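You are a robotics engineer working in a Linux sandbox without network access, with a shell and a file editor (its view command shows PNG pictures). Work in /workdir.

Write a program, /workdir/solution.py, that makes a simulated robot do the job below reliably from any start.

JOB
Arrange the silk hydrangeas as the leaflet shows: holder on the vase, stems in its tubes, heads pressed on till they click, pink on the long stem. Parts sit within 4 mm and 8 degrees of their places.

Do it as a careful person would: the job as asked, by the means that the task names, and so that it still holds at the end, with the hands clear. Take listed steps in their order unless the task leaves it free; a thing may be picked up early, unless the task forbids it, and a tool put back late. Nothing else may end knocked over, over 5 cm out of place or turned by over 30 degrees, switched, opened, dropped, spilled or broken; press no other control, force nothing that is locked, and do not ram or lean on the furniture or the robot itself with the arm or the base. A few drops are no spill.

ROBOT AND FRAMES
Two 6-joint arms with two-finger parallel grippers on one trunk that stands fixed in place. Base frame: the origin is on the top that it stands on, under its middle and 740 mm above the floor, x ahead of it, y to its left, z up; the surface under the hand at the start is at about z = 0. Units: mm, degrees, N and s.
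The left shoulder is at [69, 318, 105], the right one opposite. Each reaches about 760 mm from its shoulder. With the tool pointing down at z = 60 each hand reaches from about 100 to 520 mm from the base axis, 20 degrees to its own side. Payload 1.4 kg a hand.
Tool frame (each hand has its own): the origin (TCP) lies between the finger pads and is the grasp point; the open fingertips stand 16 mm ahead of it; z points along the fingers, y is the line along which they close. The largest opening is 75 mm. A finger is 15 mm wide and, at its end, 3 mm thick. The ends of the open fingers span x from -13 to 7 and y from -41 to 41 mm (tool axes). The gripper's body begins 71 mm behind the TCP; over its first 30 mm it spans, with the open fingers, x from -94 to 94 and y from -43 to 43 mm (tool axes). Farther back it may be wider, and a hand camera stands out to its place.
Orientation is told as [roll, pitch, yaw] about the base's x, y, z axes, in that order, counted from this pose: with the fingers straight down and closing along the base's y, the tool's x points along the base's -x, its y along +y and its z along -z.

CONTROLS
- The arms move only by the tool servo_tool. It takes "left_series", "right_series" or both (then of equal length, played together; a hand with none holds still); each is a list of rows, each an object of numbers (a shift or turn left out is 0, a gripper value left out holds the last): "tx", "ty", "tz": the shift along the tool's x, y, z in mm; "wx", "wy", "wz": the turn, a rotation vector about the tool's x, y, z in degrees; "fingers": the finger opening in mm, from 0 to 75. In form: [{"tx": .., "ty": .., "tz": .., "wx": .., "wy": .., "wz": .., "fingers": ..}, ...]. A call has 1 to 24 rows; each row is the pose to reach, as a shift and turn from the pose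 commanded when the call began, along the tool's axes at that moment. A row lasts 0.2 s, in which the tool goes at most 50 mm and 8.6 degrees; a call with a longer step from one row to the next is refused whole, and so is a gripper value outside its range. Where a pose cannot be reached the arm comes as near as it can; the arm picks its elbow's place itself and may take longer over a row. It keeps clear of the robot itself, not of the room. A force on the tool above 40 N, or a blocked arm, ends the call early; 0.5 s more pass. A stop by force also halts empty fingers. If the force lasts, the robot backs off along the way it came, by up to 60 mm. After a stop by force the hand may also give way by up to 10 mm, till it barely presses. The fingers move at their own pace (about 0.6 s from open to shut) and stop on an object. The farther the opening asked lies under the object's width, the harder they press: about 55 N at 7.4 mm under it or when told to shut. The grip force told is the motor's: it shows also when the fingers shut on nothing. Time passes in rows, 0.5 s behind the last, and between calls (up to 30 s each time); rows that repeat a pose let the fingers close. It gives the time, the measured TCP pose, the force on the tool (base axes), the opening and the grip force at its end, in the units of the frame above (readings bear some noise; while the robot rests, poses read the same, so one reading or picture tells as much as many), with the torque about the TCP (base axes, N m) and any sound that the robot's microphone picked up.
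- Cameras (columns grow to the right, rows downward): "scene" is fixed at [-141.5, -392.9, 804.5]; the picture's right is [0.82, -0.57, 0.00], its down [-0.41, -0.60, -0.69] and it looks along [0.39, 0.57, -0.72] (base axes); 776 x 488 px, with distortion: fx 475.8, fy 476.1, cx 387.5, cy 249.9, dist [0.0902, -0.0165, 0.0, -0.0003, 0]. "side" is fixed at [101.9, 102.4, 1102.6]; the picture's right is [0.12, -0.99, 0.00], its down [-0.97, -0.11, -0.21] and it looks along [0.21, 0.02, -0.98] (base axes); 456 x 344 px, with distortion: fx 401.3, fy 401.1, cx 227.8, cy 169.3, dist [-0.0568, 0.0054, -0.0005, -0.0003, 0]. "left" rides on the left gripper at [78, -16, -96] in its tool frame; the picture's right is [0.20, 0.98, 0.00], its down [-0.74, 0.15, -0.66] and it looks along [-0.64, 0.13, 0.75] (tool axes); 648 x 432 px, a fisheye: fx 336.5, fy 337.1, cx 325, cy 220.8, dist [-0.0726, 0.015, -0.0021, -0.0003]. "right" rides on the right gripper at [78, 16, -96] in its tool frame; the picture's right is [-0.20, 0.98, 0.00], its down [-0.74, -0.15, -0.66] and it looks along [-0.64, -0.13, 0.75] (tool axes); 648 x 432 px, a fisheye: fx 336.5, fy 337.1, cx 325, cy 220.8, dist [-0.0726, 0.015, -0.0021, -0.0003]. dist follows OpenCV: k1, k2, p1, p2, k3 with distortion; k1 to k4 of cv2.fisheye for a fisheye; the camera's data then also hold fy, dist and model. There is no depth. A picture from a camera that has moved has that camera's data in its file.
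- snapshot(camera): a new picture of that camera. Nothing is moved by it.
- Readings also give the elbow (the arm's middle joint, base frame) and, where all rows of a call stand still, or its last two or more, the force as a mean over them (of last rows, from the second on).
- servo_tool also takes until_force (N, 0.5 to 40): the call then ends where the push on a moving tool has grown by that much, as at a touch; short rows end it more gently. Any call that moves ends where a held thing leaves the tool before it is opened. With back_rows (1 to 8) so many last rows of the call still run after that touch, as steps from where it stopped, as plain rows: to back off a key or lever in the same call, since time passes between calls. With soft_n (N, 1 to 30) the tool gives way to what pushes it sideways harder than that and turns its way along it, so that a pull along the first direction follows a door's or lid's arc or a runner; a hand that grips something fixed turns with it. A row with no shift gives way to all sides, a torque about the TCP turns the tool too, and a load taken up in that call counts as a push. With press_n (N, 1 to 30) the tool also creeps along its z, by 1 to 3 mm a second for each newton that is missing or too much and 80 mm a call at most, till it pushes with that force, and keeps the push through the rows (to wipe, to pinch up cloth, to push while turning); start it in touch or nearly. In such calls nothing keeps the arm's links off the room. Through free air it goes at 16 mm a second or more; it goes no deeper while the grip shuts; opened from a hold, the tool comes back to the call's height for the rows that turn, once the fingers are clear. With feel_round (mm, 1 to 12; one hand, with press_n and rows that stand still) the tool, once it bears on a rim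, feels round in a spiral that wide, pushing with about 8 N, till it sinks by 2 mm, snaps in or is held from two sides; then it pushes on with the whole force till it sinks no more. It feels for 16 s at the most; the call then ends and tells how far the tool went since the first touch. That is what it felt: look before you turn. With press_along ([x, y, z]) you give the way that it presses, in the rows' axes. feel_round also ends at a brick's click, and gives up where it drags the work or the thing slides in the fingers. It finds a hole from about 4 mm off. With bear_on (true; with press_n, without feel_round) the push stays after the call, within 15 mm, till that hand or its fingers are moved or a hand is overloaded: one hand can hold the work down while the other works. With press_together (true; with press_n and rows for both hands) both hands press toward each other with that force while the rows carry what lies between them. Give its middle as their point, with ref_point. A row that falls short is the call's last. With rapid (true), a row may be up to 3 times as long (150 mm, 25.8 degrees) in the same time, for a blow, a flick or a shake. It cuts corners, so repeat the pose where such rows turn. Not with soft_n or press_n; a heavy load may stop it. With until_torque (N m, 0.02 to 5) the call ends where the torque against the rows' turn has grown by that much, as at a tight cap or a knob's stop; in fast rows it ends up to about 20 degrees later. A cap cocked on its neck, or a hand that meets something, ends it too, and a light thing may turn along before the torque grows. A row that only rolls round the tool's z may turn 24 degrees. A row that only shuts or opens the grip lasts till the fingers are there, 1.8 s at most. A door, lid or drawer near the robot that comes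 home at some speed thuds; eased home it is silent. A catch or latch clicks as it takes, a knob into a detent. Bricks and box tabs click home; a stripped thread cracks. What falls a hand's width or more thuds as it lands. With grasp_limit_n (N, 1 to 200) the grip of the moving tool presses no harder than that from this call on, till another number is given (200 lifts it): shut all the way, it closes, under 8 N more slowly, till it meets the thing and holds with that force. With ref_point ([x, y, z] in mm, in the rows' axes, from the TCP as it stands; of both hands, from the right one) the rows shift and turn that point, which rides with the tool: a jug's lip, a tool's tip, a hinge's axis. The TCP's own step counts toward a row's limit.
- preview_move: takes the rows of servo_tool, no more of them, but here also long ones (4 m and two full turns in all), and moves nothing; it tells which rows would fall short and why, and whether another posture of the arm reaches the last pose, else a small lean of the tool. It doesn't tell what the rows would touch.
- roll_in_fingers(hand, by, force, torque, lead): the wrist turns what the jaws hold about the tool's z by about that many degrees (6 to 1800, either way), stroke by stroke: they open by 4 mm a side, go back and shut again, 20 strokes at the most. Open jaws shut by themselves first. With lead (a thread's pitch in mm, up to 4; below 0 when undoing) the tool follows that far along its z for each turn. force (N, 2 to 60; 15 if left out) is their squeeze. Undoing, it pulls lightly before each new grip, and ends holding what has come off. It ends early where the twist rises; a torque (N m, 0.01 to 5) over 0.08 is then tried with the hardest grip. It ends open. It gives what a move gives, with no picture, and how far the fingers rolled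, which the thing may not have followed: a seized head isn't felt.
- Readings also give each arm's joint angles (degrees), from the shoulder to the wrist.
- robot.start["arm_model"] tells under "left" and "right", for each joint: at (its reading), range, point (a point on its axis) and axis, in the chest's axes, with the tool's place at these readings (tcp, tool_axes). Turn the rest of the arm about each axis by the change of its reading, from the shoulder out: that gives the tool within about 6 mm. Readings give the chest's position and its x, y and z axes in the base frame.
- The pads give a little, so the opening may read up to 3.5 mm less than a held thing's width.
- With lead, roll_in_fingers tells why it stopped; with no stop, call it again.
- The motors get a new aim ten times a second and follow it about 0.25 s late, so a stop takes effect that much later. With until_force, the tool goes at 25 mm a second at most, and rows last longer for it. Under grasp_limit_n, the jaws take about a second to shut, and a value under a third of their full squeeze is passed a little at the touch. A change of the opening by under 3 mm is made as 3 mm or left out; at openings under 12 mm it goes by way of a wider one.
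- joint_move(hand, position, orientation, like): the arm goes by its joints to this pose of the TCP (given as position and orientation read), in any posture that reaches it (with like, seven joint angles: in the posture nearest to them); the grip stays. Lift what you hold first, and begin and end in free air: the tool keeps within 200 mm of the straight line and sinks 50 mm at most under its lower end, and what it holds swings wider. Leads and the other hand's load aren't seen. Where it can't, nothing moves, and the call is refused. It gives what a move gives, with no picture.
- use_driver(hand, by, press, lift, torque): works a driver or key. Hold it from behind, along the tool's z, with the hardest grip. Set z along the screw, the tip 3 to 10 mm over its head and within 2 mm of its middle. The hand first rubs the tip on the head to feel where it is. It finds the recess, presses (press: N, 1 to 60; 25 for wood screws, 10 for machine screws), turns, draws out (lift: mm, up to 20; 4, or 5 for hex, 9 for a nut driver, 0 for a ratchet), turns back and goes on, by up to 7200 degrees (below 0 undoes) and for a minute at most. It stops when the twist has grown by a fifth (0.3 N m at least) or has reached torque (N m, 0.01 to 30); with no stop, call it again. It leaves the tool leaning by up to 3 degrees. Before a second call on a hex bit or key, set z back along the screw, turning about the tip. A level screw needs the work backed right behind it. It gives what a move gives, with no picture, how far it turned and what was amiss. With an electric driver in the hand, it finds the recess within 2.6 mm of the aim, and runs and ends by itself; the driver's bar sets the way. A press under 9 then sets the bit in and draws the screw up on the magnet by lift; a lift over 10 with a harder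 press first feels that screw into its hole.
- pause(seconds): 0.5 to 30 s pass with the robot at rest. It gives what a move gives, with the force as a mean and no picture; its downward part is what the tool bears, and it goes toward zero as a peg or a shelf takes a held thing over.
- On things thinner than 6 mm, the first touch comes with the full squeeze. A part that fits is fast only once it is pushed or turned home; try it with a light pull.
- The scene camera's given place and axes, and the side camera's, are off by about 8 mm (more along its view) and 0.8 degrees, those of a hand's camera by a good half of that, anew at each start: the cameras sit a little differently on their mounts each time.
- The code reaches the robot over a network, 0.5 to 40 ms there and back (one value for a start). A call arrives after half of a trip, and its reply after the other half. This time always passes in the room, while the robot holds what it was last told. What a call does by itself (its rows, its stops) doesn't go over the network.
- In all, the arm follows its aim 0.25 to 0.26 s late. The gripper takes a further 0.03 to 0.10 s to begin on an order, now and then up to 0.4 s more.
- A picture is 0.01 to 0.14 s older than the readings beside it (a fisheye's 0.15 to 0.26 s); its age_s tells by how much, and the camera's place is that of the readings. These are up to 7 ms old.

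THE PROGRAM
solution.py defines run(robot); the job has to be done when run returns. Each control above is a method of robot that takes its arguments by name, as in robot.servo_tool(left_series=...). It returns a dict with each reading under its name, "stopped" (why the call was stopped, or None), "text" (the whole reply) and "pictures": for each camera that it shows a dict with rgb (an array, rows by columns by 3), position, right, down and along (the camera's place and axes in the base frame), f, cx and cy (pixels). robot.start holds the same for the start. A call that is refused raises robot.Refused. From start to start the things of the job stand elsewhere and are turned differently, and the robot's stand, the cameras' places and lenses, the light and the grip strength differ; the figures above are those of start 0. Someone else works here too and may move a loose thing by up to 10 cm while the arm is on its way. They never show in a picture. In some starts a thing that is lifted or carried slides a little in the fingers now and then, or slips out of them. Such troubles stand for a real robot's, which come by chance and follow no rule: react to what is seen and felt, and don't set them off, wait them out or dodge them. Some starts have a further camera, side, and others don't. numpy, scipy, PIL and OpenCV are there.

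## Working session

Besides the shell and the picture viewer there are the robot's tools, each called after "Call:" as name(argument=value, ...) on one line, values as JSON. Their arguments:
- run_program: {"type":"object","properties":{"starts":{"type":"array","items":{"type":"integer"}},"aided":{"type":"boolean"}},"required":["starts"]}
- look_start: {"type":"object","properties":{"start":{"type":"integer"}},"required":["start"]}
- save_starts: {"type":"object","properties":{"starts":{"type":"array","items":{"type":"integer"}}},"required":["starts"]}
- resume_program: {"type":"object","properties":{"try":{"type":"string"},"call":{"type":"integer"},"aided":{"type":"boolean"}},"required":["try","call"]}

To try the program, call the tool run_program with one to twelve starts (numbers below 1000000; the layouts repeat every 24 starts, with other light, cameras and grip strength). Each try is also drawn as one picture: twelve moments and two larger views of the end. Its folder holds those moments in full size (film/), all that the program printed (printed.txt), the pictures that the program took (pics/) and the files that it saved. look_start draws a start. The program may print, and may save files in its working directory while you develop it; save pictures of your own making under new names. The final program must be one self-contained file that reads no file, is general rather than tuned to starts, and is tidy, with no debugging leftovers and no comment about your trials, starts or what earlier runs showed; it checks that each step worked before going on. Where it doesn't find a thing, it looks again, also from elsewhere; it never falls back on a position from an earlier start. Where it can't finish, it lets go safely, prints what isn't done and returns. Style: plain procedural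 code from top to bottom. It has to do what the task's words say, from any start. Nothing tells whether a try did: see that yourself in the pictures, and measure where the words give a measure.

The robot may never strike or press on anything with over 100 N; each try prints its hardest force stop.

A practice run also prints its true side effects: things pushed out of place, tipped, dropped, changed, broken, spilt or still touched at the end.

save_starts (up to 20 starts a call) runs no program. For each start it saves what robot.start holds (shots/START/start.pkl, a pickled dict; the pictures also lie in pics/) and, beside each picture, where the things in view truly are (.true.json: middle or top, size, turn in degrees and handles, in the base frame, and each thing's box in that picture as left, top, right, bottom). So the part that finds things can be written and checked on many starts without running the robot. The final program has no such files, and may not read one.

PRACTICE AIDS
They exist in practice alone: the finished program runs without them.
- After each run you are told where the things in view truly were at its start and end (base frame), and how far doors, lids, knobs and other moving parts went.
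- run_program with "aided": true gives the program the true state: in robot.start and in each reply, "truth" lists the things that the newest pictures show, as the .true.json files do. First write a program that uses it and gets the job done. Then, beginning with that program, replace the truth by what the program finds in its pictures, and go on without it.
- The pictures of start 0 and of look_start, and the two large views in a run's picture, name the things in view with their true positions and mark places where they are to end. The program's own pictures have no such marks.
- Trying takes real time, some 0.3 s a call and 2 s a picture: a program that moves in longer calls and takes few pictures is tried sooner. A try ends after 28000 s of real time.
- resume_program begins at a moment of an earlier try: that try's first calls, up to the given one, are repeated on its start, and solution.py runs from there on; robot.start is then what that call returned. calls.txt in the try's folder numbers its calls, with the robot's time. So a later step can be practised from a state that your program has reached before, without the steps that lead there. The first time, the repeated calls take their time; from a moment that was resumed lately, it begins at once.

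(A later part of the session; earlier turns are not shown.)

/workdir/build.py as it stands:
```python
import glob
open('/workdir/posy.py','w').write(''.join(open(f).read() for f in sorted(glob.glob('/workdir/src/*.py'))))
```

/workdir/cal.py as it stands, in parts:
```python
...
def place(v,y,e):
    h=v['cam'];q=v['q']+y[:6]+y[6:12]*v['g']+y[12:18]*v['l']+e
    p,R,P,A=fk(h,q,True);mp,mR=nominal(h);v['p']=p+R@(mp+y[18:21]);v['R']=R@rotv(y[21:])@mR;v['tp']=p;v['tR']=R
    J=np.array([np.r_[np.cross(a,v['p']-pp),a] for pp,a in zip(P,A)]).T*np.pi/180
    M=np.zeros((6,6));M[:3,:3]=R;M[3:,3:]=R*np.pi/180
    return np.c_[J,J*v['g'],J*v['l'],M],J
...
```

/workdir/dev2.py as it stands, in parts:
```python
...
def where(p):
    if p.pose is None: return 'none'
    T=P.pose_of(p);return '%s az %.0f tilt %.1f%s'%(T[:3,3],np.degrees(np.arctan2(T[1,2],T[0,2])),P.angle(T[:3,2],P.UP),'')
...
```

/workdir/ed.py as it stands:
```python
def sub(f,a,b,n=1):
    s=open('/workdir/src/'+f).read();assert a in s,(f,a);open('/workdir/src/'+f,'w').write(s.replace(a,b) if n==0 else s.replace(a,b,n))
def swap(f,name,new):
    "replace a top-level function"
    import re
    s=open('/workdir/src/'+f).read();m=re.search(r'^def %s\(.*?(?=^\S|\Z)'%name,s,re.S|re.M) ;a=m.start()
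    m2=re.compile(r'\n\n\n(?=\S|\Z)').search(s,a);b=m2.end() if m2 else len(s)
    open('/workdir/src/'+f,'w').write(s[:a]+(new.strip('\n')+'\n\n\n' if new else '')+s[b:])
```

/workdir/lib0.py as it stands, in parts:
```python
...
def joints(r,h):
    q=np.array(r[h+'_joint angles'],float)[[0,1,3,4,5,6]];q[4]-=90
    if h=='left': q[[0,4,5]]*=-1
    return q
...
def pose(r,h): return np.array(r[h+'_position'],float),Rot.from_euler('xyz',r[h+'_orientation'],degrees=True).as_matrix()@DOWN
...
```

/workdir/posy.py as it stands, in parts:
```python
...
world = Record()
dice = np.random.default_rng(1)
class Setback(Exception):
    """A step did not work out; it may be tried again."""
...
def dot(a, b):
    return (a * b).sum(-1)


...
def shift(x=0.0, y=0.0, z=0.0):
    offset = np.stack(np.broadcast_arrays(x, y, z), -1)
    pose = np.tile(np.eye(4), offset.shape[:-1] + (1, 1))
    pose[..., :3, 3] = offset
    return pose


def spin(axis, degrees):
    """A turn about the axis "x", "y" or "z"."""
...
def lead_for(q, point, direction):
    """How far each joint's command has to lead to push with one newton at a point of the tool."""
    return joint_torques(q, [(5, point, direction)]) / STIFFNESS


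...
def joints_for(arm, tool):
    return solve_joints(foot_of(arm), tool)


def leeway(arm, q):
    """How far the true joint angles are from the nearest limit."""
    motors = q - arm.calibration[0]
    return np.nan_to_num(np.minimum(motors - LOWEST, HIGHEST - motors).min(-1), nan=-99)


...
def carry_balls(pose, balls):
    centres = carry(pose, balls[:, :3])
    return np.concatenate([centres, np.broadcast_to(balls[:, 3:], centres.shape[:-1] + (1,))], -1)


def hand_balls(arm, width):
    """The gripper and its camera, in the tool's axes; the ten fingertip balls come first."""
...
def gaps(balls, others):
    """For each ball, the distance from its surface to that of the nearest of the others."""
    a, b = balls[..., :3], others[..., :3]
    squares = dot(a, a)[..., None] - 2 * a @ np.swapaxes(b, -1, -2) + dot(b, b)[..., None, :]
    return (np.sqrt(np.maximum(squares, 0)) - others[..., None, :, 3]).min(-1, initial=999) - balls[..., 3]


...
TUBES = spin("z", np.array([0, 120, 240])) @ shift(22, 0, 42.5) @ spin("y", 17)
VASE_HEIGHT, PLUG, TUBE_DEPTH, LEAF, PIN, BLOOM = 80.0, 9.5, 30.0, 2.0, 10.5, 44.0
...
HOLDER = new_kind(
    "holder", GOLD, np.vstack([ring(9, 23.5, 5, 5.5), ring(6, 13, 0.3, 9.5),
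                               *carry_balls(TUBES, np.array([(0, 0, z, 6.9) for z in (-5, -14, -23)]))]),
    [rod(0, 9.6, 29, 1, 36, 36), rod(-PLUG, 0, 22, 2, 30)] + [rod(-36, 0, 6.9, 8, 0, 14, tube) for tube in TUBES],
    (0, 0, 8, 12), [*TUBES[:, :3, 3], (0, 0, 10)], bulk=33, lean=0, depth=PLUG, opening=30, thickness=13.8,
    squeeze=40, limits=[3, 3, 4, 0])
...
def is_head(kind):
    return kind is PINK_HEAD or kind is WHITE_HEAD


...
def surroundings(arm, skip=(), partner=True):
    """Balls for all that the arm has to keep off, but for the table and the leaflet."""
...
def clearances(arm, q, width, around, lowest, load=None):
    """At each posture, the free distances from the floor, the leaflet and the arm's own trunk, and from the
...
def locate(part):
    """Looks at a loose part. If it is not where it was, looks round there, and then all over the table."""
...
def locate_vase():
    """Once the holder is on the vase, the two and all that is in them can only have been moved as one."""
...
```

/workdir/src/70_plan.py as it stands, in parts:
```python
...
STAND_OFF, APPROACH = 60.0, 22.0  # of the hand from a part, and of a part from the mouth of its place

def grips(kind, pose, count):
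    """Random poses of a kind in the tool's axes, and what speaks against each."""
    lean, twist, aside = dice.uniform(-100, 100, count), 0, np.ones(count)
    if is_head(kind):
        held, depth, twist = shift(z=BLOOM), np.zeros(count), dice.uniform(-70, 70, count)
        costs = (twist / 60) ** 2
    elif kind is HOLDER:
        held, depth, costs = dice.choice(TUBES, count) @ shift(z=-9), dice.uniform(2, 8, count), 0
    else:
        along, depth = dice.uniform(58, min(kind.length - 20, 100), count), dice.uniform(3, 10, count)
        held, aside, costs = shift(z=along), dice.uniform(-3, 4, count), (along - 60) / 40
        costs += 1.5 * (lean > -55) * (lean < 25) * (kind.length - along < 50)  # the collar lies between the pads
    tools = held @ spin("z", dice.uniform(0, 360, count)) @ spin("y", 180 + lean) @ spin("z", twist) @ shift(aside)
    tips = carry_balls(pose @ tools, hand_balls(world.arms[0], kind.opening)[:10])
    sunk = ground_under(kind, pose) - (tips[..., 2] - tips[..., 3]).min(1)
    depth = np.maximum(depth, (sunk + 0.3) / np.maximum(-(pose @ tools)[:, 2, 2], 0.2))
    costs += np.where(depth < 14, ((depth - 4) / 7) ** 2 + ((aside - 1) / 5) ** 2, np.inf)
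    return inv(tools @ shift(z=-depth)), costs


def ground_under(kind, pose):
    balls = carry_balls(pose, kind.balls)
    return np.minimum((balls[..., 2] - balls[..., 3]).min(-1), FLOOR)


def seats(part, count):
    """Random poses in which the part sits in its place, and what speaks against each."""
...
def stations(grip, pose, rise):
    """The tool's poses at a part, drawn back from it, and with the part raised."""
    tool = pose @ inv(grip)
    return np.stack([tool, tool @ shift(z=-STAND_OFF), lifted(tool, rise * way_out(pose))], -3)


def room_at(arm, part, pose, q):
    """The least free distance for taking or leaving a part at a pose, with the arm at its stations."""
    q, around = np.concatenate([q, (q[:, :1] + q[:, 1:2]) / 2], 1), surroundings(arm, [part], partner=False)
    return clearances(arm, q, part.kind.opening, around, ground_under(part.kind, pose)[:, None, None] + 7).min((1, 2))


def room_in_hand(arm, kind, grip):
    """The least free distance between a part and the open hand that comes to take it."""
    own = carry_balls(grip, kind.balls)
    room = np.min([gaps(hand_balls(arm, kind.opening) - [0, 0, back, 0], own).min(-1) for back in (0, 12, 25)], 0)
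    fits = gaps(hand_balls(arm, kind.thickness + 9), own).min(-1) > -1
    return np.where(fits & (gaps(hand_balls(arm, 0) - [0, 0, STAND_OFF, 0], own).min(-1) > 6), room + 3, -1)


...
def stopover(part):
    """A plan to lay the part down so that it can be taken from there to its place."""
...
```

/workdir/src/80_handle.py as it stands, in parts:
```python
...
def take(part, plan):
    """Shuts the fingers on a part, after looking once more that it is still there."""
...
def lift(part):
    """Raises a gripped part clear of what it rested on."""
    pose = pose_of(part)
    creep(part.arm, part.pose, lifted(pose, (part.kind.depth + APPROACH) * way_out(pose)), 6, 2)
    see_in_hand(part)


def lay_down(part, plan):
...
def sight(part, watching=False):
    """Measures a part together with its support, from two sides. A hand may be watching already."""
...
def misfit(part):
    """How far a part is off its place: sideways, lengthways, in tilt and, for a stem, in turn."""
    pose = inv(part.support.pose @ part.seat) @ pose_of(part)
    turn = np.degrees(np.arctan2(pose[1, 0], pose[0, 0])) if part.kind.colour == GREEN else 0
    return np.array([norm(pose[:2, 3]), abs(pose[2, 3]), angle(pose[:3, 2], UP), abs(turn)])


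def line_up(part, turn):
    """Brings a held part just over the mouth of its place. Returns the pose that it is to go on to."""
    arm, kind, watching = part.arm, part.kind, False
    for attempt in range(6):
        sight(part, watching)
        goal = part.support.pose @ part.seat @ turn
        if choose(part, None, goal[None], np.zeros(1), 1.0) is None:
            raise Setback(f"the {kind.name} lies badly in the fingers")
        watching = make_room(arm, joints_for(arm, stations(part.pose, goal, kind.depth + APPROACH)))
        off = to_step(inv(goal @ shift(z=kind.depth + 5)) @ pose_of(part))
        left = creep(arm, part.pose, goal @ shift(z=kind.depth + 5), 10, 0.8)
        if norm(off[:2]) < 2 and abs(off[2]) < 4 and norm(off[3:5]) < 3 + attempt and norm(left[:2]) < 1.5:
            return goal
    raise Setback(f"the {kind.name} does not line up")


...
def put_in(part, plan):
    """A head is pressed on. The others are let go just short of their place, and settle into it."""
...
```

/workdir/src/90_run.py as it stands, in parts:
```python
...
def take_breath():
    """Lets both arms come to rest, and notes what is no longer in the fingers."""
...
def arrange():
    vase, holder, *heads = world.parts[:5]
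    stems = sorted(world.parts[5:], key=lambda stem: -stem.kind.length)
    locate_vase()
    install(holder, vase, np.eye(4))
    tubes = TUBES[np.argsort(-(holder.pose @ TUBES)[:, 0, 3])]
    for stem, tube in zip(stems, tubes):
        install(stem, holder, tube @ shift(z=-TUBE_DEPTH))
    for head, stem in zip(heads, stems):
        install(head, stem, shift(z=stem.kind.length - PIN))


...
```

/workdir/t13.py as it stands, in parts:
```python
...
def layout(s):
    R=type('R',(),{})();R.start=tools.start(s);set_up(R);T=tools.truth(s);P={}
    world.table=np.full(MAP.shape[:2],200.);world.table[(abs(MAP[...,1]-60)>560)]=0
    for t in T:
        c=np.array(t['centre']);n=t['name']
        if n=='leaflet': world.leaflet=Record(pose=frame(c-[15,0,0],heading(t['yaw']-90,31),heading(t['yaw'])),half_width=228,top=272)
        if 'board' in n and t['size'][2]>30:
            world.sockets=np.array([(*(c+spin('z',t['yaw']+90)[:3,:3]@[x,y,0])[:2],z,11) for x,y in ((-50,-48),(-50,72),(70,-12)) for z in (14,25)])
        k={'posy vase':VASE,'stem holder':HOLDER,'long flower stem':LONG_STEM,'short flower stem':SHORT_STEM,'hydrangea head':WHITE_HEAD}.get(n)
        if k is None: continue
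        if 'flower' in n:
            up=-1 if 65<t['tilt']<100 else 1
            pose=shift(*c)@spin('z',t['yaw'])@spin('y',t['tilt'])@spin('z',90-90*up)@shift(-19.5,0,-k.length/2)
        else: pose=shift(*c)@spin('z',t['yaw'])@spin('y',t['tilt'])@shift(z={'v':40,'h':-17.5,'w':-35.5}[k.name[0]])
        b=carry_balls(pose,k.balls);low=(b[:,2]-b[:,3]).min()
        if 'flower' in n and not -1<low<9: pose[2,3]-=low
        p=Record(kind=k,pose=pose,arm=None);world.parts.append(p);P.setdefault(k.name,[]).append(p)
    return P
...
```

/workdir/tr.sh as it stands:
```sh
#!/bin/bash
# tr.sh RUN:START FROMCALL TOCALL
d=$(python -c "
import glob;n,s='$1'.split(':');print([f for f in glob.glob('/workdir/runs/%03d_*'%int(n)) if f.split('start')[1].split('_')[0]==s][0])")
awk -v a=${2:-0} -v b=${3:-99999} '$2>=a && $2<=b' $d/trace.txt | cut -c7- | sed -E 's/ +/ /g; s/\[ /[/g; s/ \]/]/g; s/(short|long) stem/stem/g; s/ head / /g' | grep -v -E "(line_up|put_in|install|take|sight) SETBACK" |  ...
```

```bash
cd /workdir && python - <<'E'
from ed import *
swap('70_plan.py','grips','''
def grips(kind, pose, count):
    """Random poses of a kind in the tool's axes, and what speaks against each."""
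    roll, lean, twist, aside = dice.uniform(0, 360, count), dice.uniform(-100, 100, count), 0, np.ones(count)
    if is_head(kind):
        held, depth, twist = shift(z=BLOOM), np.zeros(count), dice.uniform(-70, 70, count)
        costs = (twist / 60) ** 2
    elif kind is HOLDER:
        held, depth, costs = dice.choice(TUBES, count) @ shift(z=-9), dice.uniform(2, 8, count), 0
    else:
        along, depth = dice.uniform(58, min(kind.length - 20, 100), count), dice.uniform(3, 10, count)
        held, aside, costs = shift(z=along), dice.uniform(-3, 4, count), (along - 60) / 40
        costs += 1.5 * (lean > -55) * (lean < 25) * (kind.length - along < 50)  # the collar lies between the pads
        level = np.degrees(np.arctan2(pose[2, 1], pose[2, 0])) + 180 * (roll > 180) + dice.normal(0, 5, count)
        roll = np.where(dice.random(count) < 0.3, level, roll)
    tools = held @ spin("z", roll) @ spin("y", 180 + lean) @ spin("z", twist) @ shift(aside)
    tips = carry_balls(pose @ tools, hand_balls(world.arms[0], kind.opening)[:10])
    sunk = ground_under(kind, pose) - (tips[..., 2] - tips[..., 3]).min(1)
    depth = np.maximum(depth, (sunk - 0.5) / np.maximum(-(pose @ tools)[:, 2, 2], 0.2))
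    costs += np.where(depth < 14, ((depth - 4) / 7) ** 2 + ((aside - 1) / 5) ** 2, np.inf)
    return inv(tools @ shift(z=-depth)), costs
''')
swap('70_plan.py','room_at','''
def room_at(arm, part, pose, q):
    """The least free distance for taking or leaving a part at a pose, with the arm at its stations."""
    q, around = np.concatenate([q, (q[:, :1] + q[:, 1:2]) / 2], 1), surroundings(arm, [part], partner=False)
    return clearances(arm, q, part.kind.opening, around, ground_under(part.kind, pose)[:, None, None] + 6).min((1, 2))
''')
swap('70_plan.py','choose','''
def reach(arm, kind, grip, pose):
    """The joint angles at the stations, and their least distance from a limit."""
    q = joints_for(arm, stations(grip, pose, kind.depth + APPROACH))
    return q, leeway(arm, q).min(1)


def choose(part, pose, goals, goal_costs, strict=3.0):
    """The best arm, grip and goal for a part that lies at a pose, or that is held if the pose is None."""
    kind, count, best = part.kind, len(goals), None
    for arm in world.arms if pose is not None else [part.arm]:
        grip, costs, ends = np.broadcast_to(part.pose, goals.shape), goal_costs, [goals]
        if pose is not None:
            grip, costs = grips(kind, pose, count)
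            usable = np.flatnonzero((reach(arm, kind, grip, pose)[1] > strict) & (costs < np.inf))
            if len(usable) == 0:
                continue
            picks = dice.choice(usable, count)
            grip, costs, ends = grip[picks], costs[picks] + goal_costs, [goals, np.broadcast_to(pose, goals.shape)]
        q, free = zip(*(reach(arm, kind, grip, end) for end in ends))
        free = np.min(free, 0)
        if is_head(kind):  # a push leads the joints' commands on
            lead = lead_for(q[0][:, 0], grip[:, :3, 3], -goals[:, :3, 2])
            free, costs = np.minimum(free, leeway(arm, q[0][:, 0] + 18 * lead) + 3), costs + dot(lead, lead) / 2
        costs = costs + 8 / (free.clip(0) + 1) + 0.6 * (grip[:, 0, 3] < 0)
        order = np.argsort(np.where(free > strict, costs, np.inf))[:np.sum(free > strict)]
        order = order[(np.arange(len(order)) < 500) | (dice.random(len(order)) * len(order) < 2000)]
        neighbours = surroundings(arm, [part, part.support], partner=False)
        for batch in (order[k:k + 100] for k in range(0, len(order), 100)):
            if best is not None and costs[batch[0]] + 1.2 > best.cost:
                break
            rooms = [room_at(arm, part, end[batch], joints[batch]) for end, joints in zip(ends, q)]
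            rooms.append(gaps(carry_balls(goals[batch], kind.balls), neighbours).min(1))
            rooms += [] if pose is None else [room_in_hand(arm, kind, grip[batch])]
            totals = costs[batch] + sum(np.where(room > 0.6 * strict, 6 / (1 + room.clip(0)), np.inf) for room in rooms)
            if totals.min() < (np.inf if best is None else best.cost):
                k = batch[totals.argmin()]
                best = Record(arm=arm, grip=grip[k], goal=goals[k], cost=totals.min())
    return best
''')
swap('90_run.py','install','''
def sits_right(part):
    """Whether a part that should be at its place is seen to be there."""
    if part.arm is not None or part.pose is None or misfit(part)[:2].max() > 20:
        return False
    sight(part)
    return np.all(misfit(part) <= part.kind.limits)


def install(part, support, seat):
    """Works at one part until it is seen to sit in its place."""
    part.support, part.seat, part.done, upset = support, seat, False, False
    for _ in range(9):
        try:
            take_breath()
            if upset:
                locate_vase()
                if part.arm is None:
                    locate(part)
            upset = False
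            if sits_right(part):
                part.done = True
                return
            if part.clicked:
                raise Setback(f"the {part.kind.name} has clicked but is not seen to sit right")
            if part.arm is None:
                locate(part)
                take(part, choose(part, part.pose, *seats(part, 20000)) or stopover(part))
                lift(part)
            plan = choose(part, None, *seats(part, 3000), 2.0)
            if plan is None:
                lay_down(part, stopover(part))
            else:
                put_in(part, plan)
        except Setback as setback:
            print(f"Trying again: {setback}.")
            upset = True
    raise Setback(f"the {part.kind.name} does not get into its place")
''')
sub('90_run.py','''    for stem, tube in zip(stems, tubes):
''','''    for stem, tube in list(zip(stems, tubes)) * 2:  # a later stem may have brushed an earlier one
''')
sub('80_handle.py','''        if choose(part, None, goal[None], np.zeros(1), 1.0) is None:''','''        if choose(part, None, goal[None], np.zeros(1), 0.5) is None:''')
s=open('t13.py').read()
s=s.replace("p=Record(kind=k,pose=pose,arm=None)","p=Record(kind=k,pose=pose,arm=None,support=None)")
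open('t13.py','w').write(s)
E
python build.py; (python t13.py 0 1 2 3 4 5 6 7 8 9 10 11 > tmp/p1.txt 2>&1 &  python t13.py 12 13 14 15 16 17 18 19 20 21 22 23 > tmp/p2.txt 2>&1; wait); cat tmp/p1.txt tmp/p2.txt | sed -E 's/ f[0-9]+,[0-9]+ t0//g'
```

```text
0 [410. 173.] l 1.3/-45 | l 1.9/-51 | l 3.0/ 46 | l 3.4/ 25 | l 2.7/-59 | l 1.8/-42 | l 1.7/-35 7s
1 [403. -61.] l 1.4/-50 | l 1.5/-84 | r 1.8/-77 | r 4.2/-11 | r 2.8/-59 | r 1.9/-41 | r 1.6/-25 18s
2 [331. 190.] l 1.3/-27 | l 1.6/-66 | l 3.3/ 42 | l 2.8/ 29 | l 2.7/-60 | l 1.9/-44 | l 1.9/-45 6s
3 [303. 194.] l 1.4/-40 | l 4.0/ 49 | T-68>-0r 1.8/-69 | T33>0r 1.6/-61 | l 2.7/-58 | l 1.9/-33 | r 1.6/-27 10s
4 [346. -70.] r 1.5/-30 | l 2.6/-70 | r 6.3/  0 | r 1.9/-55 | r 2.6/-60 | r 1.6/-30 | r 1.9/-46 23s
5 [372. -55.] l 1.3/-51 | l 1.6/-93 | l 4.2/ 51 | r 1.8/-55 | r 2.7/-56 | r 1.6/-21 | r 2.0/-47 15s
6 [313. 177.] l 1.3/-31 | l 1.7/-85 | l 4.6/ 28 | l 3.8/-58 | l 2.7/-61 | l 2.1/-51 | r 1.6/-30 8s
7 [352. 211.] l 1.3/-50 | l 2.0/-94 | l 1.7/-61 | l 2.3/-55 | l 2.6/-59 | r 1.7/-25 | l 2.0/-46 7s
8 [395. 185.] l 1.4/-32 | l 1.6/-80 | T-58>-0r 1.6/-68 | T15>0l 1.7/-58 | l 2.7/-61 | l 1.8/-46 | l 2.5/-58 15s
9 [370. 207.] l 1.3/-35 | T133>43r 7.6/-90 | l 4.1/-56 | T32>-0r 1.6/-56 | l 2.7/-58 | l 1.7/-35 | l 1.9/-41 11s
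10 [383. 196.] l 1.3/-36 | l 1.7/-92 | l 1.9/-70 | l 4.9/ -5 | l 2.7/-59 | l 1.8/-41 | l 2.1/-53 6s
11 [390. 172.] l 1.3/-40 | l 5.5/ 55 | l 5.3/ -3 | FAIL | l 2.7/-58 | l 1.7/-39 | l 1.9/-43 8s
12 [351. 186.] l 1.4/-30 | l 3.7/ 61 | l 3.7/ 41 | l 3.5/-24 | l 2.6/-58 | l 1.9/-44 | l 1.9/-48 7s
13 [376. -93.] r 1.3/-32 | l 1.7/-67 | l 4.7/ 56 | T64>0l 1.6/-56 | r 2.5/-58 | r 1.6/-29 | r 1.9/-42 20s
14 [349. 178.] l 1.3/-41 | T63>0r 1.7/-83 | r 3.7/-35 | l 4.5/ -4 | l 2.6/-59 f19,15 t1 | l 1.9/-42 | l 1.8/-38 14s
15 [376. -86.] l 1.3/-47 | l 2.1/-89 | l 4.3/ 48 | l 4.9/ 26 | r 2.7/-58 | r 1.6/-35 | r 1.9/-45 13s
16 [331. 212.] l 1.4/-27 | l 1.6/-77 | T-72>-0r 1.8/-77 | T86>0r 1.7/-55 | l 2.7/-58 | l 1.8/-39 | r 1.7/-32 18s
17 [367. 179.] l 1.3/-35 | l 1.8/-68 | l 2.8/ 36 | r 2.3/-75 | l 2.7/-59 | l 1.9/-42 | l 1.8/-36 13s
18 [327. -50.] r 1.6/-23 | l 2.8/-98 | r 1.9/-71 | T-80>-0r 1.9/-58 | r 2.5/-55 | l 2.0/-52 | r 1.7/-38 32s
19 [340. -54.] l 1.2/-43 | l 1.7/-65 | l 2.5/-57 | T-50>-0l 1.7/-56 | r 2.5/-55 | r 1.6/-24 | r 1.9/-44 11s
20 [371. 172.] l 1.3/-44 | l 1.6/-69 | l 2.8/-69 | T-90>-0l 2.1/-56 | l 2.7/-61 | l 1.8/-47 | l 1.7/-33 8s
21 [365. -76.] l 1.3/-31 | l 1.5/-87 | r 2.9/-98 | l 4.1/-57 | r 2.8/-58 | r 1.9/-44 | r 1.7/-33 18s
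22 [380. 207.] l 1.4/-32 | l 2.4/-94 | l 2.5/ 59 | l 2.5/-68 | l 2.7/-59 | l 1.8/-43 | l 1.9/-49 9s
23 [ 374. -122.] r 1.5/-31 | l 1.6/-78 | l 1.8/-69 | r 1.8/-56 | r 2.7/-59 | r 1.7/-34 | r 1.9/-45 12s
```

Call:
resume_program(try="013_start1", call=511, aided=true)

```text
start 1: the program ran to its end; ended at 1558 s after 307 calls; force stops 0; side effects: none; picture: runs/021_start1/film.png
truly, at the start (base frame, mm): posy vase middle [403.0, -61.0, 40.0], turned 131.0 degrees; stem holder middle [253.0, -298.0, 35.0], turned -168.0 degrees; long flower stem middle [552.0, 337.0, 31.0], turned 45.0 degrees; short flower stem middle [280.0, 257.0, 27.0], turned -171.0 degrees; short flower stem middle [169.0, 211.0, 19.0], turned 110.0 degrees; hydrangea head middle [282.0, -396.0, 56.0], turned -100.0 degrees; hydrangea head middle [423.0, -294.0, 56.0], turned -100.0 degrees; hydrangea head middle [401.0, -417.0, 56.0], turned -100.0 degrees; parts board middle [345.0, 265.0, 17.0], turned -90.0 degrees; parts board middle [353.0, -343.0, 15.0], turned -100.0 degrees; leaflet middle [626.0, -28.0, 133.0], turned -92.0 degrees
truly, at the end (base frame, mm): posy vase middle [403.0, -61.0, 40.0], turned 131.0 degrees; stem holder middle [403.0, -61.0, 97.0], turned 148.0 degrees; long flower stem middle [458.0, -62.0, 151.0], turned 3.0 degrees; short flower stem middle [383.0, -18.0, 133.0], turned 114.0 degrees; short flower stem middle [378.0, -102.0, 133.0], turned -118.0 degrees; hydrangea head middle [471.0, -62.0, 244.0], turned -70.0 degrees; hydrangea head middle [378.0, -12.0, 210.0], turned -89.0 degrees; hydrangea head middle [374.0, -109.0, 210.0], turned -49.0 degrees; parts board middle [353.0, -343.0, 15.0], turned -100.0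 degrees; parts board middle [345.0, 265.0, 17.0], turned -90.0 degrees
Trying again: the white head lies badly in the fingers.
The posy is finished.
calls 818 pics 52 real 831 robot 784 cpu 48 mem 385
```

```bash
cd /workdir; ls; wc -l src/*.py posy.py; cat solution.py; ./tr.sh 21:1 | head -150
```

```text
__pycache__
build.py
cache.py
cal.py
cal2.py
design.py
dev.py
dev2.py
ed.py
edge.py
ev.py
fing.py
fitk.py
g_fing.py
g_grip.py
g_holder.py
g_stem.py
geo.py
kin0.py
lib0.py
pics
posy.py
runs
sfm.py
shots
solution.py
src
start0
t1.py
t10.py
t11.py
t12.py
t13.py
t14.py
t15.py
t16.py
t17.py
t18.py
t19.py
t2.py
t20.py
t21.py
t22.py
t23.py
t24.py
t25.py
t26.py
t27.py
t3.py
t4.py
t5.py
t6.py
t7.py
t8.py
t9.py
tmp
tools.py
tr.sh
    26 src/00_head.py
    69 src/10_geom.py
   165 src/20_arm.py
    46 src/25_body.py
    75 src/30_cam.py
   103 src/40_cal.py
   106 src/45_parts.py
   314 src/46_find.py
   178 src/50_path.py
    32 src/60_survey.py
   129 src/65_look.py
   135 src/70_plan.py
   134 src/80_handle.py
    85 src/90_run.py
  1597 posy.py
  3194 total
import sys;sys.path.insert(0,'/workdir')
import dev2,posy
def run(robot): dev2.logged(robot,dev2.carry_on('13:1',511))
 511 locate_vase
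 515 confirm <holder 1> [v513l v515l] 8 -> True (fit 0.70 cov 0.89) => [394.34 -56.82 79.48] az 22 tilt 0.9 moved [-0.09 -0.83 0.05 -0.12 0.06 0.99] 
 515 checkpoint 2
 515 install <pink 2> <stem 7> .
 517 misfit <pink 2> -> [349.65 240.14 21.29 0.] 
 517 locate <pink 2>
 522 confirm <pink 2> [v520r v522r] -> True (fit 0.60 cov 0.92) => [278.85 -393.09 19.51] az 38 tilt 0.0 moved [-0.94 0.14 -2.98 -0. 0. 0.] 
 522 choose <pink 2> -> plan(right cost 3.0 grip [31.02 -22.58 20.02 -2.19 -121.8 -41.86]) (3s)
 522 take <pink 2> plan(right cost 3.0 grip [31.02 -22.58 20.02 -2.19 -121.8 -41.86])
 526 hold right width 75.0
 527 confirm <pink 2> [v520r v522r v527r] 1 -> True (fit 0.60 cov 0.92) (fit 0.71 cov 0.95) => [278.61 -392.63 20.35] az 27 tilt 0.0 moved [-0.24 0.46 0.84 0. 0. -0.] 
 539 creep right -> [-1.23 0.37 -1.34 -2.59 -0.38 -0.79] F [-0.6 -4.9 -0.9] 
 540 hold right width 55.2
 540 lift <pink 2>
 546 creep right 6 2 -> [-0.63 1.32 1.83 -0.8 0.24 -2.76] F [-1.8 -0.8 -1.7] 
 547 confirm <pink 2> [v547r] 1.50 -> True (fit 0.80 cov 0.93) => [276.46 -391.85 56.43] az 34 tilt 2.2 moved [-1.5 -0.64 1.75 -0.49 1.53 -0.01] 
 547 choose <pink 2> None 2.00 -> plan(right cost 1.1 grip [32.48 -22.48 17.86 0.19 -118.66 -44.01]) 
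 547 put_in <pink 2> plan(right cost 1.1 grip [32.48 -22.48 17.86 0.19 -118.66 -44.01])
 549 line_up <pink 2> .
 549 sight <pink 2> False
 556 confirm <pink 2> [v552l v555l v556r] 4 -> True (fit 0.84 cov 0.96) => [465.16 -54.09 244.67] az 0 tilt 17.9 moved [2.08 0.22 0.48 -0.81 -2.28 0.] 
 556 confirm <stem 7> [v552l v555l v556r] 4 -> True (fit 0.78 cov 0.97) => [407.43 -56.13 94.7] az 0 tilt 21.2 moved [-0.16 -0.78 0.3 0.3 -0.05 -0.66] 
 556 measure [<pink 2> <stem 7>] [v552l v555l v556r] 1.50 [465.21 -54.08 244.71] az -0 tilt 17.9 moved [0.03 0. 0.06 0.18 -0.04 0.01] fit 0.84 ; [407.2 -56.07 94.25] az 0 tilt 21.2 moved [-0.05 0.06 -0.5 0.05 -0.01 0.] fit 0.83 
 556 choose <pink 2> None [0.] 0.50 -> plan(right cost 1.1 grip [30.88 -22.62 19.35 -1.09 -120.6 -44.99]) 
 563 creep right 10 0.80 -> [0.06 -0.38 -2.88 -0.54 1.28 0.86] F [-2.4 -0.9 -1.5] 
 563 sight <pink 2> True
 568 confirm <pink 2> [v564l v567l v568r] 1.50 -> True (fit 0.84 cov 0.96) => [456.81 -56.08 221.55] az 6 tilt 21.3 moved [-0.3 -0.22 -0.36 -1.21 -0.53 -8.75] 
 568 confirm <stem 7> [v564l v567l v568r] 1.50 -> True (fit 0.87 cov 0.98) => [406.97 -56.59 94.42] az 1 tilt 21.2 moved [-0.27 -0.53 0.07 -0.18 0.01 1.] 
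 568 measure [<pink 2> <stem 7>] [v564l v567l v568r] 1.50 [456.89 -56.05 221.49] az 5 tilt 21.2 moved [0.1 -0. -0.03 0.04 -0.16 0.02] fit 0.78 ; [406.89 -56.58 94.44] az 1 tilt 21.2 moved [-0.08 0.01 -0.01 -0.01 0.03 0.] fit 0.87 
 568 choose <pink 2> None [0.] 0.50 -> plan(right cost 3.5 grip [31.22 -22.96 19.24 7.29 -121.93 -51.52]) 
 574 creep right 10 0.80 -> [1.32 0.19 1.57 -0.84 -1.23 -5.36] F [-0.5 0. 1.6] 
 574 line_up -> . (3s)
 583 creep right 3 0.90 -> [-0.66 0.29 -1.54 -1.37 0.15 -3.28] F [1.4 0.7 3.4] 
 583 press_on <pink 2>
 583 sight <pink 2>
 589 confirm <pink 2> [v585l v588l v589r] 4 -> True (fit 0.86 cov 0.95) => [451.48 -55.56 212.14] az 5 tilt 24.1 moved [-0.23 0.47 -1.03 -0.17 3.21 -31.44] 
 589 confirm <stem 7> [v585l v588l v589r] 4 -> True (fit 0.88 cov 0.98) => [406. -56.25 94.6] az 1 tilt 21.4 moved [-0.89 0.33 -0.17 -0.14 0.14 1.62] 
 589 measure [<pink 2> <stem 7>] [v585l v588l v589r] 1.50 [451.29 -55.67 211.59] az 5 tilt 24.0 moved [0.07 -0.08 -0.59 -0.02 -0.06 -0.02] fit 0.80 ; [406.21 -56.32 95.01] az 1 tilt 21.3 moved [0.04 -0.08 0.45 -0.02 -0.04 -0.] fit
 589 misfit <pink 2> -> [0.48 0.5 3.03 0.] 
 591 make_room right -> False PARKED 
 592 push [474.7 -64.9 258.6] [-0.1 0.7 1.7]
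 593 push [475. -64.8 257.1] [-0.1 0.5 3.5]
 594 push [475.2 -64.7 255.9] [4.5 0.5 8.3]
 595 push [474.8 -64.4 255.6] [0. -1.4 6.4]
 596 push [475.1 -64.3 255.6] [3.8 0.4 8.4]
 597 push [474.9 -64.1 255.4] [7.2 0. 11.2]
 598 push [474.4 -64.2 254.4] [6.6 0.3 9.3]
 598 !! None | heard: snap
 599 push [474.9 -63.9 256.8] [-4.9 -0.2 -2.3]
 599 press right [32.62 -23.5 20.01] [-0.26 0. -0.96] 
 599 draw_back right 75
 600 hold right width 75.0
 605 creep right 15 3 -> [-1.28 1.2 -0.04 0.24 -0.24 1.89] F [-2.4 1.6 -1.4] 
 607 misfit <pink 2> -> [2.8 1.95 2.3 0.] 
 607 sight <pink 2>
 608 hold right width 0.0
 613 confirm <pink 2> [v610r v613l] 4 -> True (fit 0.80 cov 0.96) => [451.52 -55.32 210.8] az 0 tilt 21.5 moved [-2.79 -0.16 1.72 2.2 -0.93 -18.45] 
 613 confirm <stem 7> [v610r v613l] 4 -> True (fit 0.77 cov 0.83) => [406.37 -55.73 94.68] az 1 tilt 21.2 moved [0.28 0.59 -0.24 0.13 -0.13 -0.] 
 613 measure [<pink 2> <stem 7>] [v610r v613l] 1.50 [451.55 -55.39 210.75] az 1 tilt 21.4 moved [0.07 -0.04 -0.04 -0.26 -0.33 0.] fit 0.80 ; [406.43 -55.61 94.65] az 1 tilt 21.2 moved [0.07 0.12 -0.01 0.07 -0.05 -0.] fit 0.77 
 613 misfit <pink 2> -> [0.25 0.06 0.36 0.] 
 613 checkpoint 3
 613 install <white 3> <stem 5> .
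 615 misfit <white 3> -> [208.6 237.47 19.98 0.] 
 615 locate <white 3>
 620 confirm <white 3> [v617r v620r] -> True (fit 0.73 cov 0.95) => [416.81 -288.01 18.84] az -5 tilt 0.0 moved [-1.69 0.51 0.07 0. 0. 0.] 
 620 choose <white 3> -> plan(right cost 1.9 grip [31.03 1.36 30.14 4.24 -133.17 0.61]) 
 620 take <white 3> plan(right cost 1.9 grip [31.03 1.36 30.14 4.24 -133.17 0.61])
 624 hold right width 75.0
 625 confirm <white 3> [v617r v620r v625r] 1 -> True (fit 0.73 cov 0.90) (fit 0.75 cov 0.95) => [416.36 -288.5 19.02] az 68 tilt 0.0 moved [-0.45 -0.49 0.18 -0. -0. 0.] 
 634 creep right -> [-0.52 0.3 -0.36 1.11 -0.31 -1.05] F [1.5 -0.4 1.7] 
 635 hold right width 54.2
 635 lift <white 3>
 642 creep right 6 2 -> [-0.89 0.28 -1.86 0.08 -1.03 0.06] F [-1.2 -0.6 -3.6] 
 643 confirm <white 3> [v643r] 1.50 -> True (fit 0.72 cov 0.85) => [413.93 -288.21 51.01] az 31 tilt 0.8 moved [-1.51 0.01 1.37 -0.48 1.69 0.02] 
 643 choose <white 3> None 2.00 -> plan(right cost 0.8 grip [31.66 3.4 28.25 4.4 -131.1 2.33]) 
 643 put_in <white 3> plan(right cost 0.8 grip [31.66 3.4 28.25 4.4 -131.1 2.33])
 645 line_up <white 3> .
 645 sight <white 3> False
 648 find_way left [-34.51 -18.82 160.62 -41.49 10.4 -108.07] NO WAY (4s)
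 653 confirm <white 3> [v648l v652l v653r] 4 -> True (fit 0.72 cov 0.91) => [373.2 -8.05 211.67] az 125 tilt 19.1 moved [2.48 -0.77 -0.64 0.32 -2.22 21.11] 
 653 confirm <stem 5> [v648l v652l v653r] 4 -> True (fit 0.78 cov 0.96) => [386.97 -45.58 94.93] az 116 tilt 19.9 moved [-0.19 1.66 0.54 0.34 -0.12 -0.84] 
 653 measure [<white 3> <stem 5>] [v648l v652l v653r] 1.50 [373.13 -8.16 211.64] az 124 tilt 19.4 moved [-0.13 -0.02 -0.04 -0.23 0.3 0.08] fit 0.65 ; [386.91 -45.67 94.91] az 116 tilt 19.8 moved [-0.04 0.1 -0.04 0. -0.03 -0.01] fi
 653 choose <white 3> None [0.] 0.50 
 654 creep right 6 2 -> [0.48 -1.15 2.93 0.45 -0.58 -0.49] F [-1.2 -5.1 -4.] 
 656 locate_vase
 661 confirm <holder 1> [v659l v661l] 8 -> True (fit 0.62 cov 0.85) => [393.71 -56.41 78.29] az -14 tilt 0.4 moved [-0.61 0.42 -1.2 0.44 -0.5 0.35] 
 661 choose <white 3> None 2.00 -> plan(right cost 0.9 grip [30.68 2.5 30.49 -19.96 -132.24 13.35]) 
 661 put_in <white 3> plan(right cost 0.9 grip [30.68 2.5 30.49 -19.96 -132.24 13.35])
 663 line_up <white 3> .
 663 sight <white 3> False
 670 confirm <white 3> [v666l v669l v670r] 4 -> True (fit 0.74 cov 0.89) => [368.09 -7.07 209.68] az 118 tilt 18.9 moved [0.68 -0.05 -0.31 0.55 -0.11 6.2] 
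 670 confirm <stem 5> [v666l v669l v670r] 4 -> True (fit 0.78 cov 0.96) => [388.32 -44.69 94.4] az 116 tilt 20.0 moved [0.39 -1.71 -0.39 -0.21 0.17 -3.47] 
 670 measure [<white 3> <stem 5>] [v666l v669l v670r] 1.50 [367.55 -7.39 209.87] az 114 tilt 19.6 moved [-0.61 0.16 0.17 -0.07 1.43 0.] fit 0.69 ; [388.82 -44.46 94.24] az 118 tilt 20.0 moved [0.07 -0.55 -0.16 -0.37 -0.04 -0.] fit
 670 choose <white 3> None [0.] 0.50 -> plan(right cost 0.9 grip [30.75 2.57 30.61 -26.97 -129.93 16.58]) 
 677 creep right 10 0.80 -> [0.33 -0.74 0.16 1.09 0.67 1.73] F [0.9 3. 2.] 
 677 sight <white 3> True
 682 confirm <white 3> [v678l v681l v682r] 1.50 -> True (fit 0.83 cov 0.82) => [371.7 -13.39 190.38] az 113 tilt 18.7 moved [-0.71 1.09 -0.09 0.62 0.15 -0.01] 
 682 confirm <stem 5> [v678l v681l v682r] 1.50 -> True (fit 0.77 cov 0.96) => [387.22 -44.78 93.94] az 116 tilt 19.7 moved [0.42 1.6 -0.13 0.61 -0.28 -0.41] 
 682 measure [<white 3> <stem 5>] [v678l v681l v682r] 1.50 [371.77 -13.35 190.33] az 113 tilt 18.4 moved [0.08 -0. -0.05 0.29 -0.05 -0.01] fit 0.88 ; [387.06 -44.85 94.07] az 116 tilt 19.7 moved [-0.05 0.18 0.13 -0. 0.04 0.] fit 0
 682 choose <white 3> None [0.] 0.50 -> plan(right cost 0.9 grip [31.51 3.3 29.91 -26.48 -129.61 17.55]) 
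 687 creep right 10 0.80 -> [-0.23 0.05 -0.39 1.16 0.57 2.6] F [0.4 0.3 -0.2] 
 687 line_up -> . (3s)
 692 creep right 3 0.90 -> [-0.17 0.11 0.72 0.97 0.66 0.4] F [0.9 2.3 1.6] 
 692 press_on <white 3>
 692 sight <white 3>
 700 confirm <white 3> [v696l v699l v700r] 4 -> True (fit 0.71 cov 0.80) => [375.47 -17.75 179.07] az 111 tilt 20.8 moved [1.52 -1.63 -0.55 -1.4 0.99 -1.6] 
 700 confirm <stem 5> [v696l v699l v700r] 4 -> True (fit 0.69 cov 0.97) => [388.13 -44.89 94.83] az 116 tilt 20.1 moved [-0.68 -0.98 0.55 -0.13 0.33 1.57] 
 700 measure [<white 3> <stem 5>] [v696l v699l v700r] 1.50 [375.48 -17.75 179.09] az 111 tilt 20.8 moved [0.01 -0.02 0.02 0.06 0.12 0.01] fit 0.65 ; [389.05 -44.64 95.25] az 119 tilt 20.4 moved [-0.29 -0.95 0.32 -0.91 0.32 0.] fit
 700 misfit <white 3> -> [1.46 1.58 2.85 0.] 
 701 push [374.7 -10.9 220.7] [0.2 1.1 3.6]
 702 push [374.6 -10.9 219.8] [-0.5 -2.2 3.1]
 703 push [374.8 -10.4 218.2] [-1.6 -0.5 5.3]
 704 push [375.1 -10.2 218.] [-1.6 -1.1 6.5]
 705 push [375.4 -9.9 217.9] [-1.3 0.9 6.8]
 706 push [375.4 -10.2 216.8] [-2. 0.1 6.4]
 706 !! None | heard: snap
 707 push [375.4 -9.5 219.] [-0.9 -3.1 -1.6]
 707 press right [30.58 2.48 31.86] [0.1 -0.2 -0.97] 
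 707 draw_back right 75
 708 hold right width 75.0
 713 creep right 15 3 -> [-0.04 0.38 1.85 -0.47 -0.75 -2.34] F [1.3 -1.8 -3.7] 
 715 misfit <white 3> -> [1.13 1.16 3.13 0.] 
 715 sight <white 3>
 716 hold right width 0.0
 720 confirm <white 3> [v718r v720r] 4 -> True (fit 0.65 cov 0.96) => [374.21 -19.32 178.11] az 111 tilt 18.2 moved [-1.83 -0.28 1.46 2.62 -1.09 -0.32] 
 720 confirm <stem 5> [v718r v720r] 4 -> True (fit 0.75 cov 0.96) => [387.58 -45.73 95.65] az 116 tilt 19.6 moved [-0.49 1.79 0.29 0.83 -0.8 1.42] 
 720 measure [<white 3> <stem 5>] [v718r v720r] 1.50 [374.29 -19.33 178.05] az 112 tilt 18.5 moved [0.06 -0.04 -0.08 -0.41 -0.36 -0.01] fit 0.65 ; [387.31 -46.01 95.71] az 116 tilt 19.6 moved [-0.15 0.36 0.02 0.1 0.04 0.] fit 0.78
 720 misfit <white 3> -> [0.29 0.02 1.77 0.] 
 720 checkpoint 4
 720 install <white 4> <stem 6> .
 722 misfit <white 4> -> [351.71 58.57 19.8 0.] 
 722 locate <white 4>
 728 confirm <white 4> [v725r v728r] -> True (fit 0.58 cov 0.91) => [397.74 -411.18 17.99] az 7 tilt 0.0 moved [-3.14 -0.44 1.53 -0. 0. 0.] 
 728 choose <white 4> -> plan(right cost 1.6 grip [21.06 -0.55 38.07 2.57 -149.89 -1.7]) 
 728 take <white 4> plan(right cost 1.6 grip [21.06 -0.55 38.07 2.57 -149.89 -1.7])
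 731 hold right width 74.8
 732 confirm <white 4> [v725r v728r v732r] 1 -> True (fit 0.58 cov 0.93) (fit 0.60 cov 0.94) => [397.28 -411.22 18.1] az -52 tilt 0.0 moved [-0.46 -0.04 0.11 0. -0. -0.] 
 739 creep right -> [0.36 -0.17 -0.94 0.07 -0.18 0.22] F [-0.3 -0.8 1.8] 
 740 hold right width 54.2
 740 lift <white 4>
 746 creep right 6 2 -> [-1.02 0.52 -0.61 -0.42 -0.87 0.09] F [-4.1 1.4 -2.7] 
 747 confirm <white 4> [v747r] 1.50 -> True (fit 0.72 cov 0.81) => [394.54 -410.53 52.63] az 61 tilt 1.9 moved [-1.69 0.16 2.67 -1.21 1.77 0.01] 
 747 choose <white 4> None 2.00 -> plan(right cost 0.7 grip [19.51 0.03 34.62 1.96 -148.08 -2.68]) 
 747 put_in <white 4> plan(right cost 0.7 grip [19.51 0.03 34.62 1.96 -148.08 -2.68])
 748 line_up <white 4> .
 748 sight <white 4> False
 756 confirm <white 4> [v751l v755l v756r] 4 -> True (fit 0.85 cov 0.92) => [375.98 -102.77 198.03] az -117 tilt 20.3 moved [2.27 0.41 -1.97 0.78 -1.39 -0.01] 
 756 confirm <stem 6> [v751l v755l v756r] 4 -> True (fit 0.79 cov 0.94) => [387.2 -66.34 95.] az -117 tilt 19.9 moved [-0.23 -0.89 0.75 0.07 0.11 1.38] 
 756 measure [<white 4> <stem 6>] [v751l v755l v756r] 1.50 [375.91 -102.63 198.] az -113 tilt 20.8 moved [0.04 0.15 -0.06 1.26 -0. 0.01] fit 0.82 ; [387.13 -66.26 95.06] az -117 tilt 19.9 moved [-0.06 -0.09 0.05 0.03 0.03 -0.] fit
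 756 choose <white 4> None [0.] 0.50 -> plan(right cost 0.7 grip [18.62 0.46 37.59 2.68 -149.51 -0.06]) 
```

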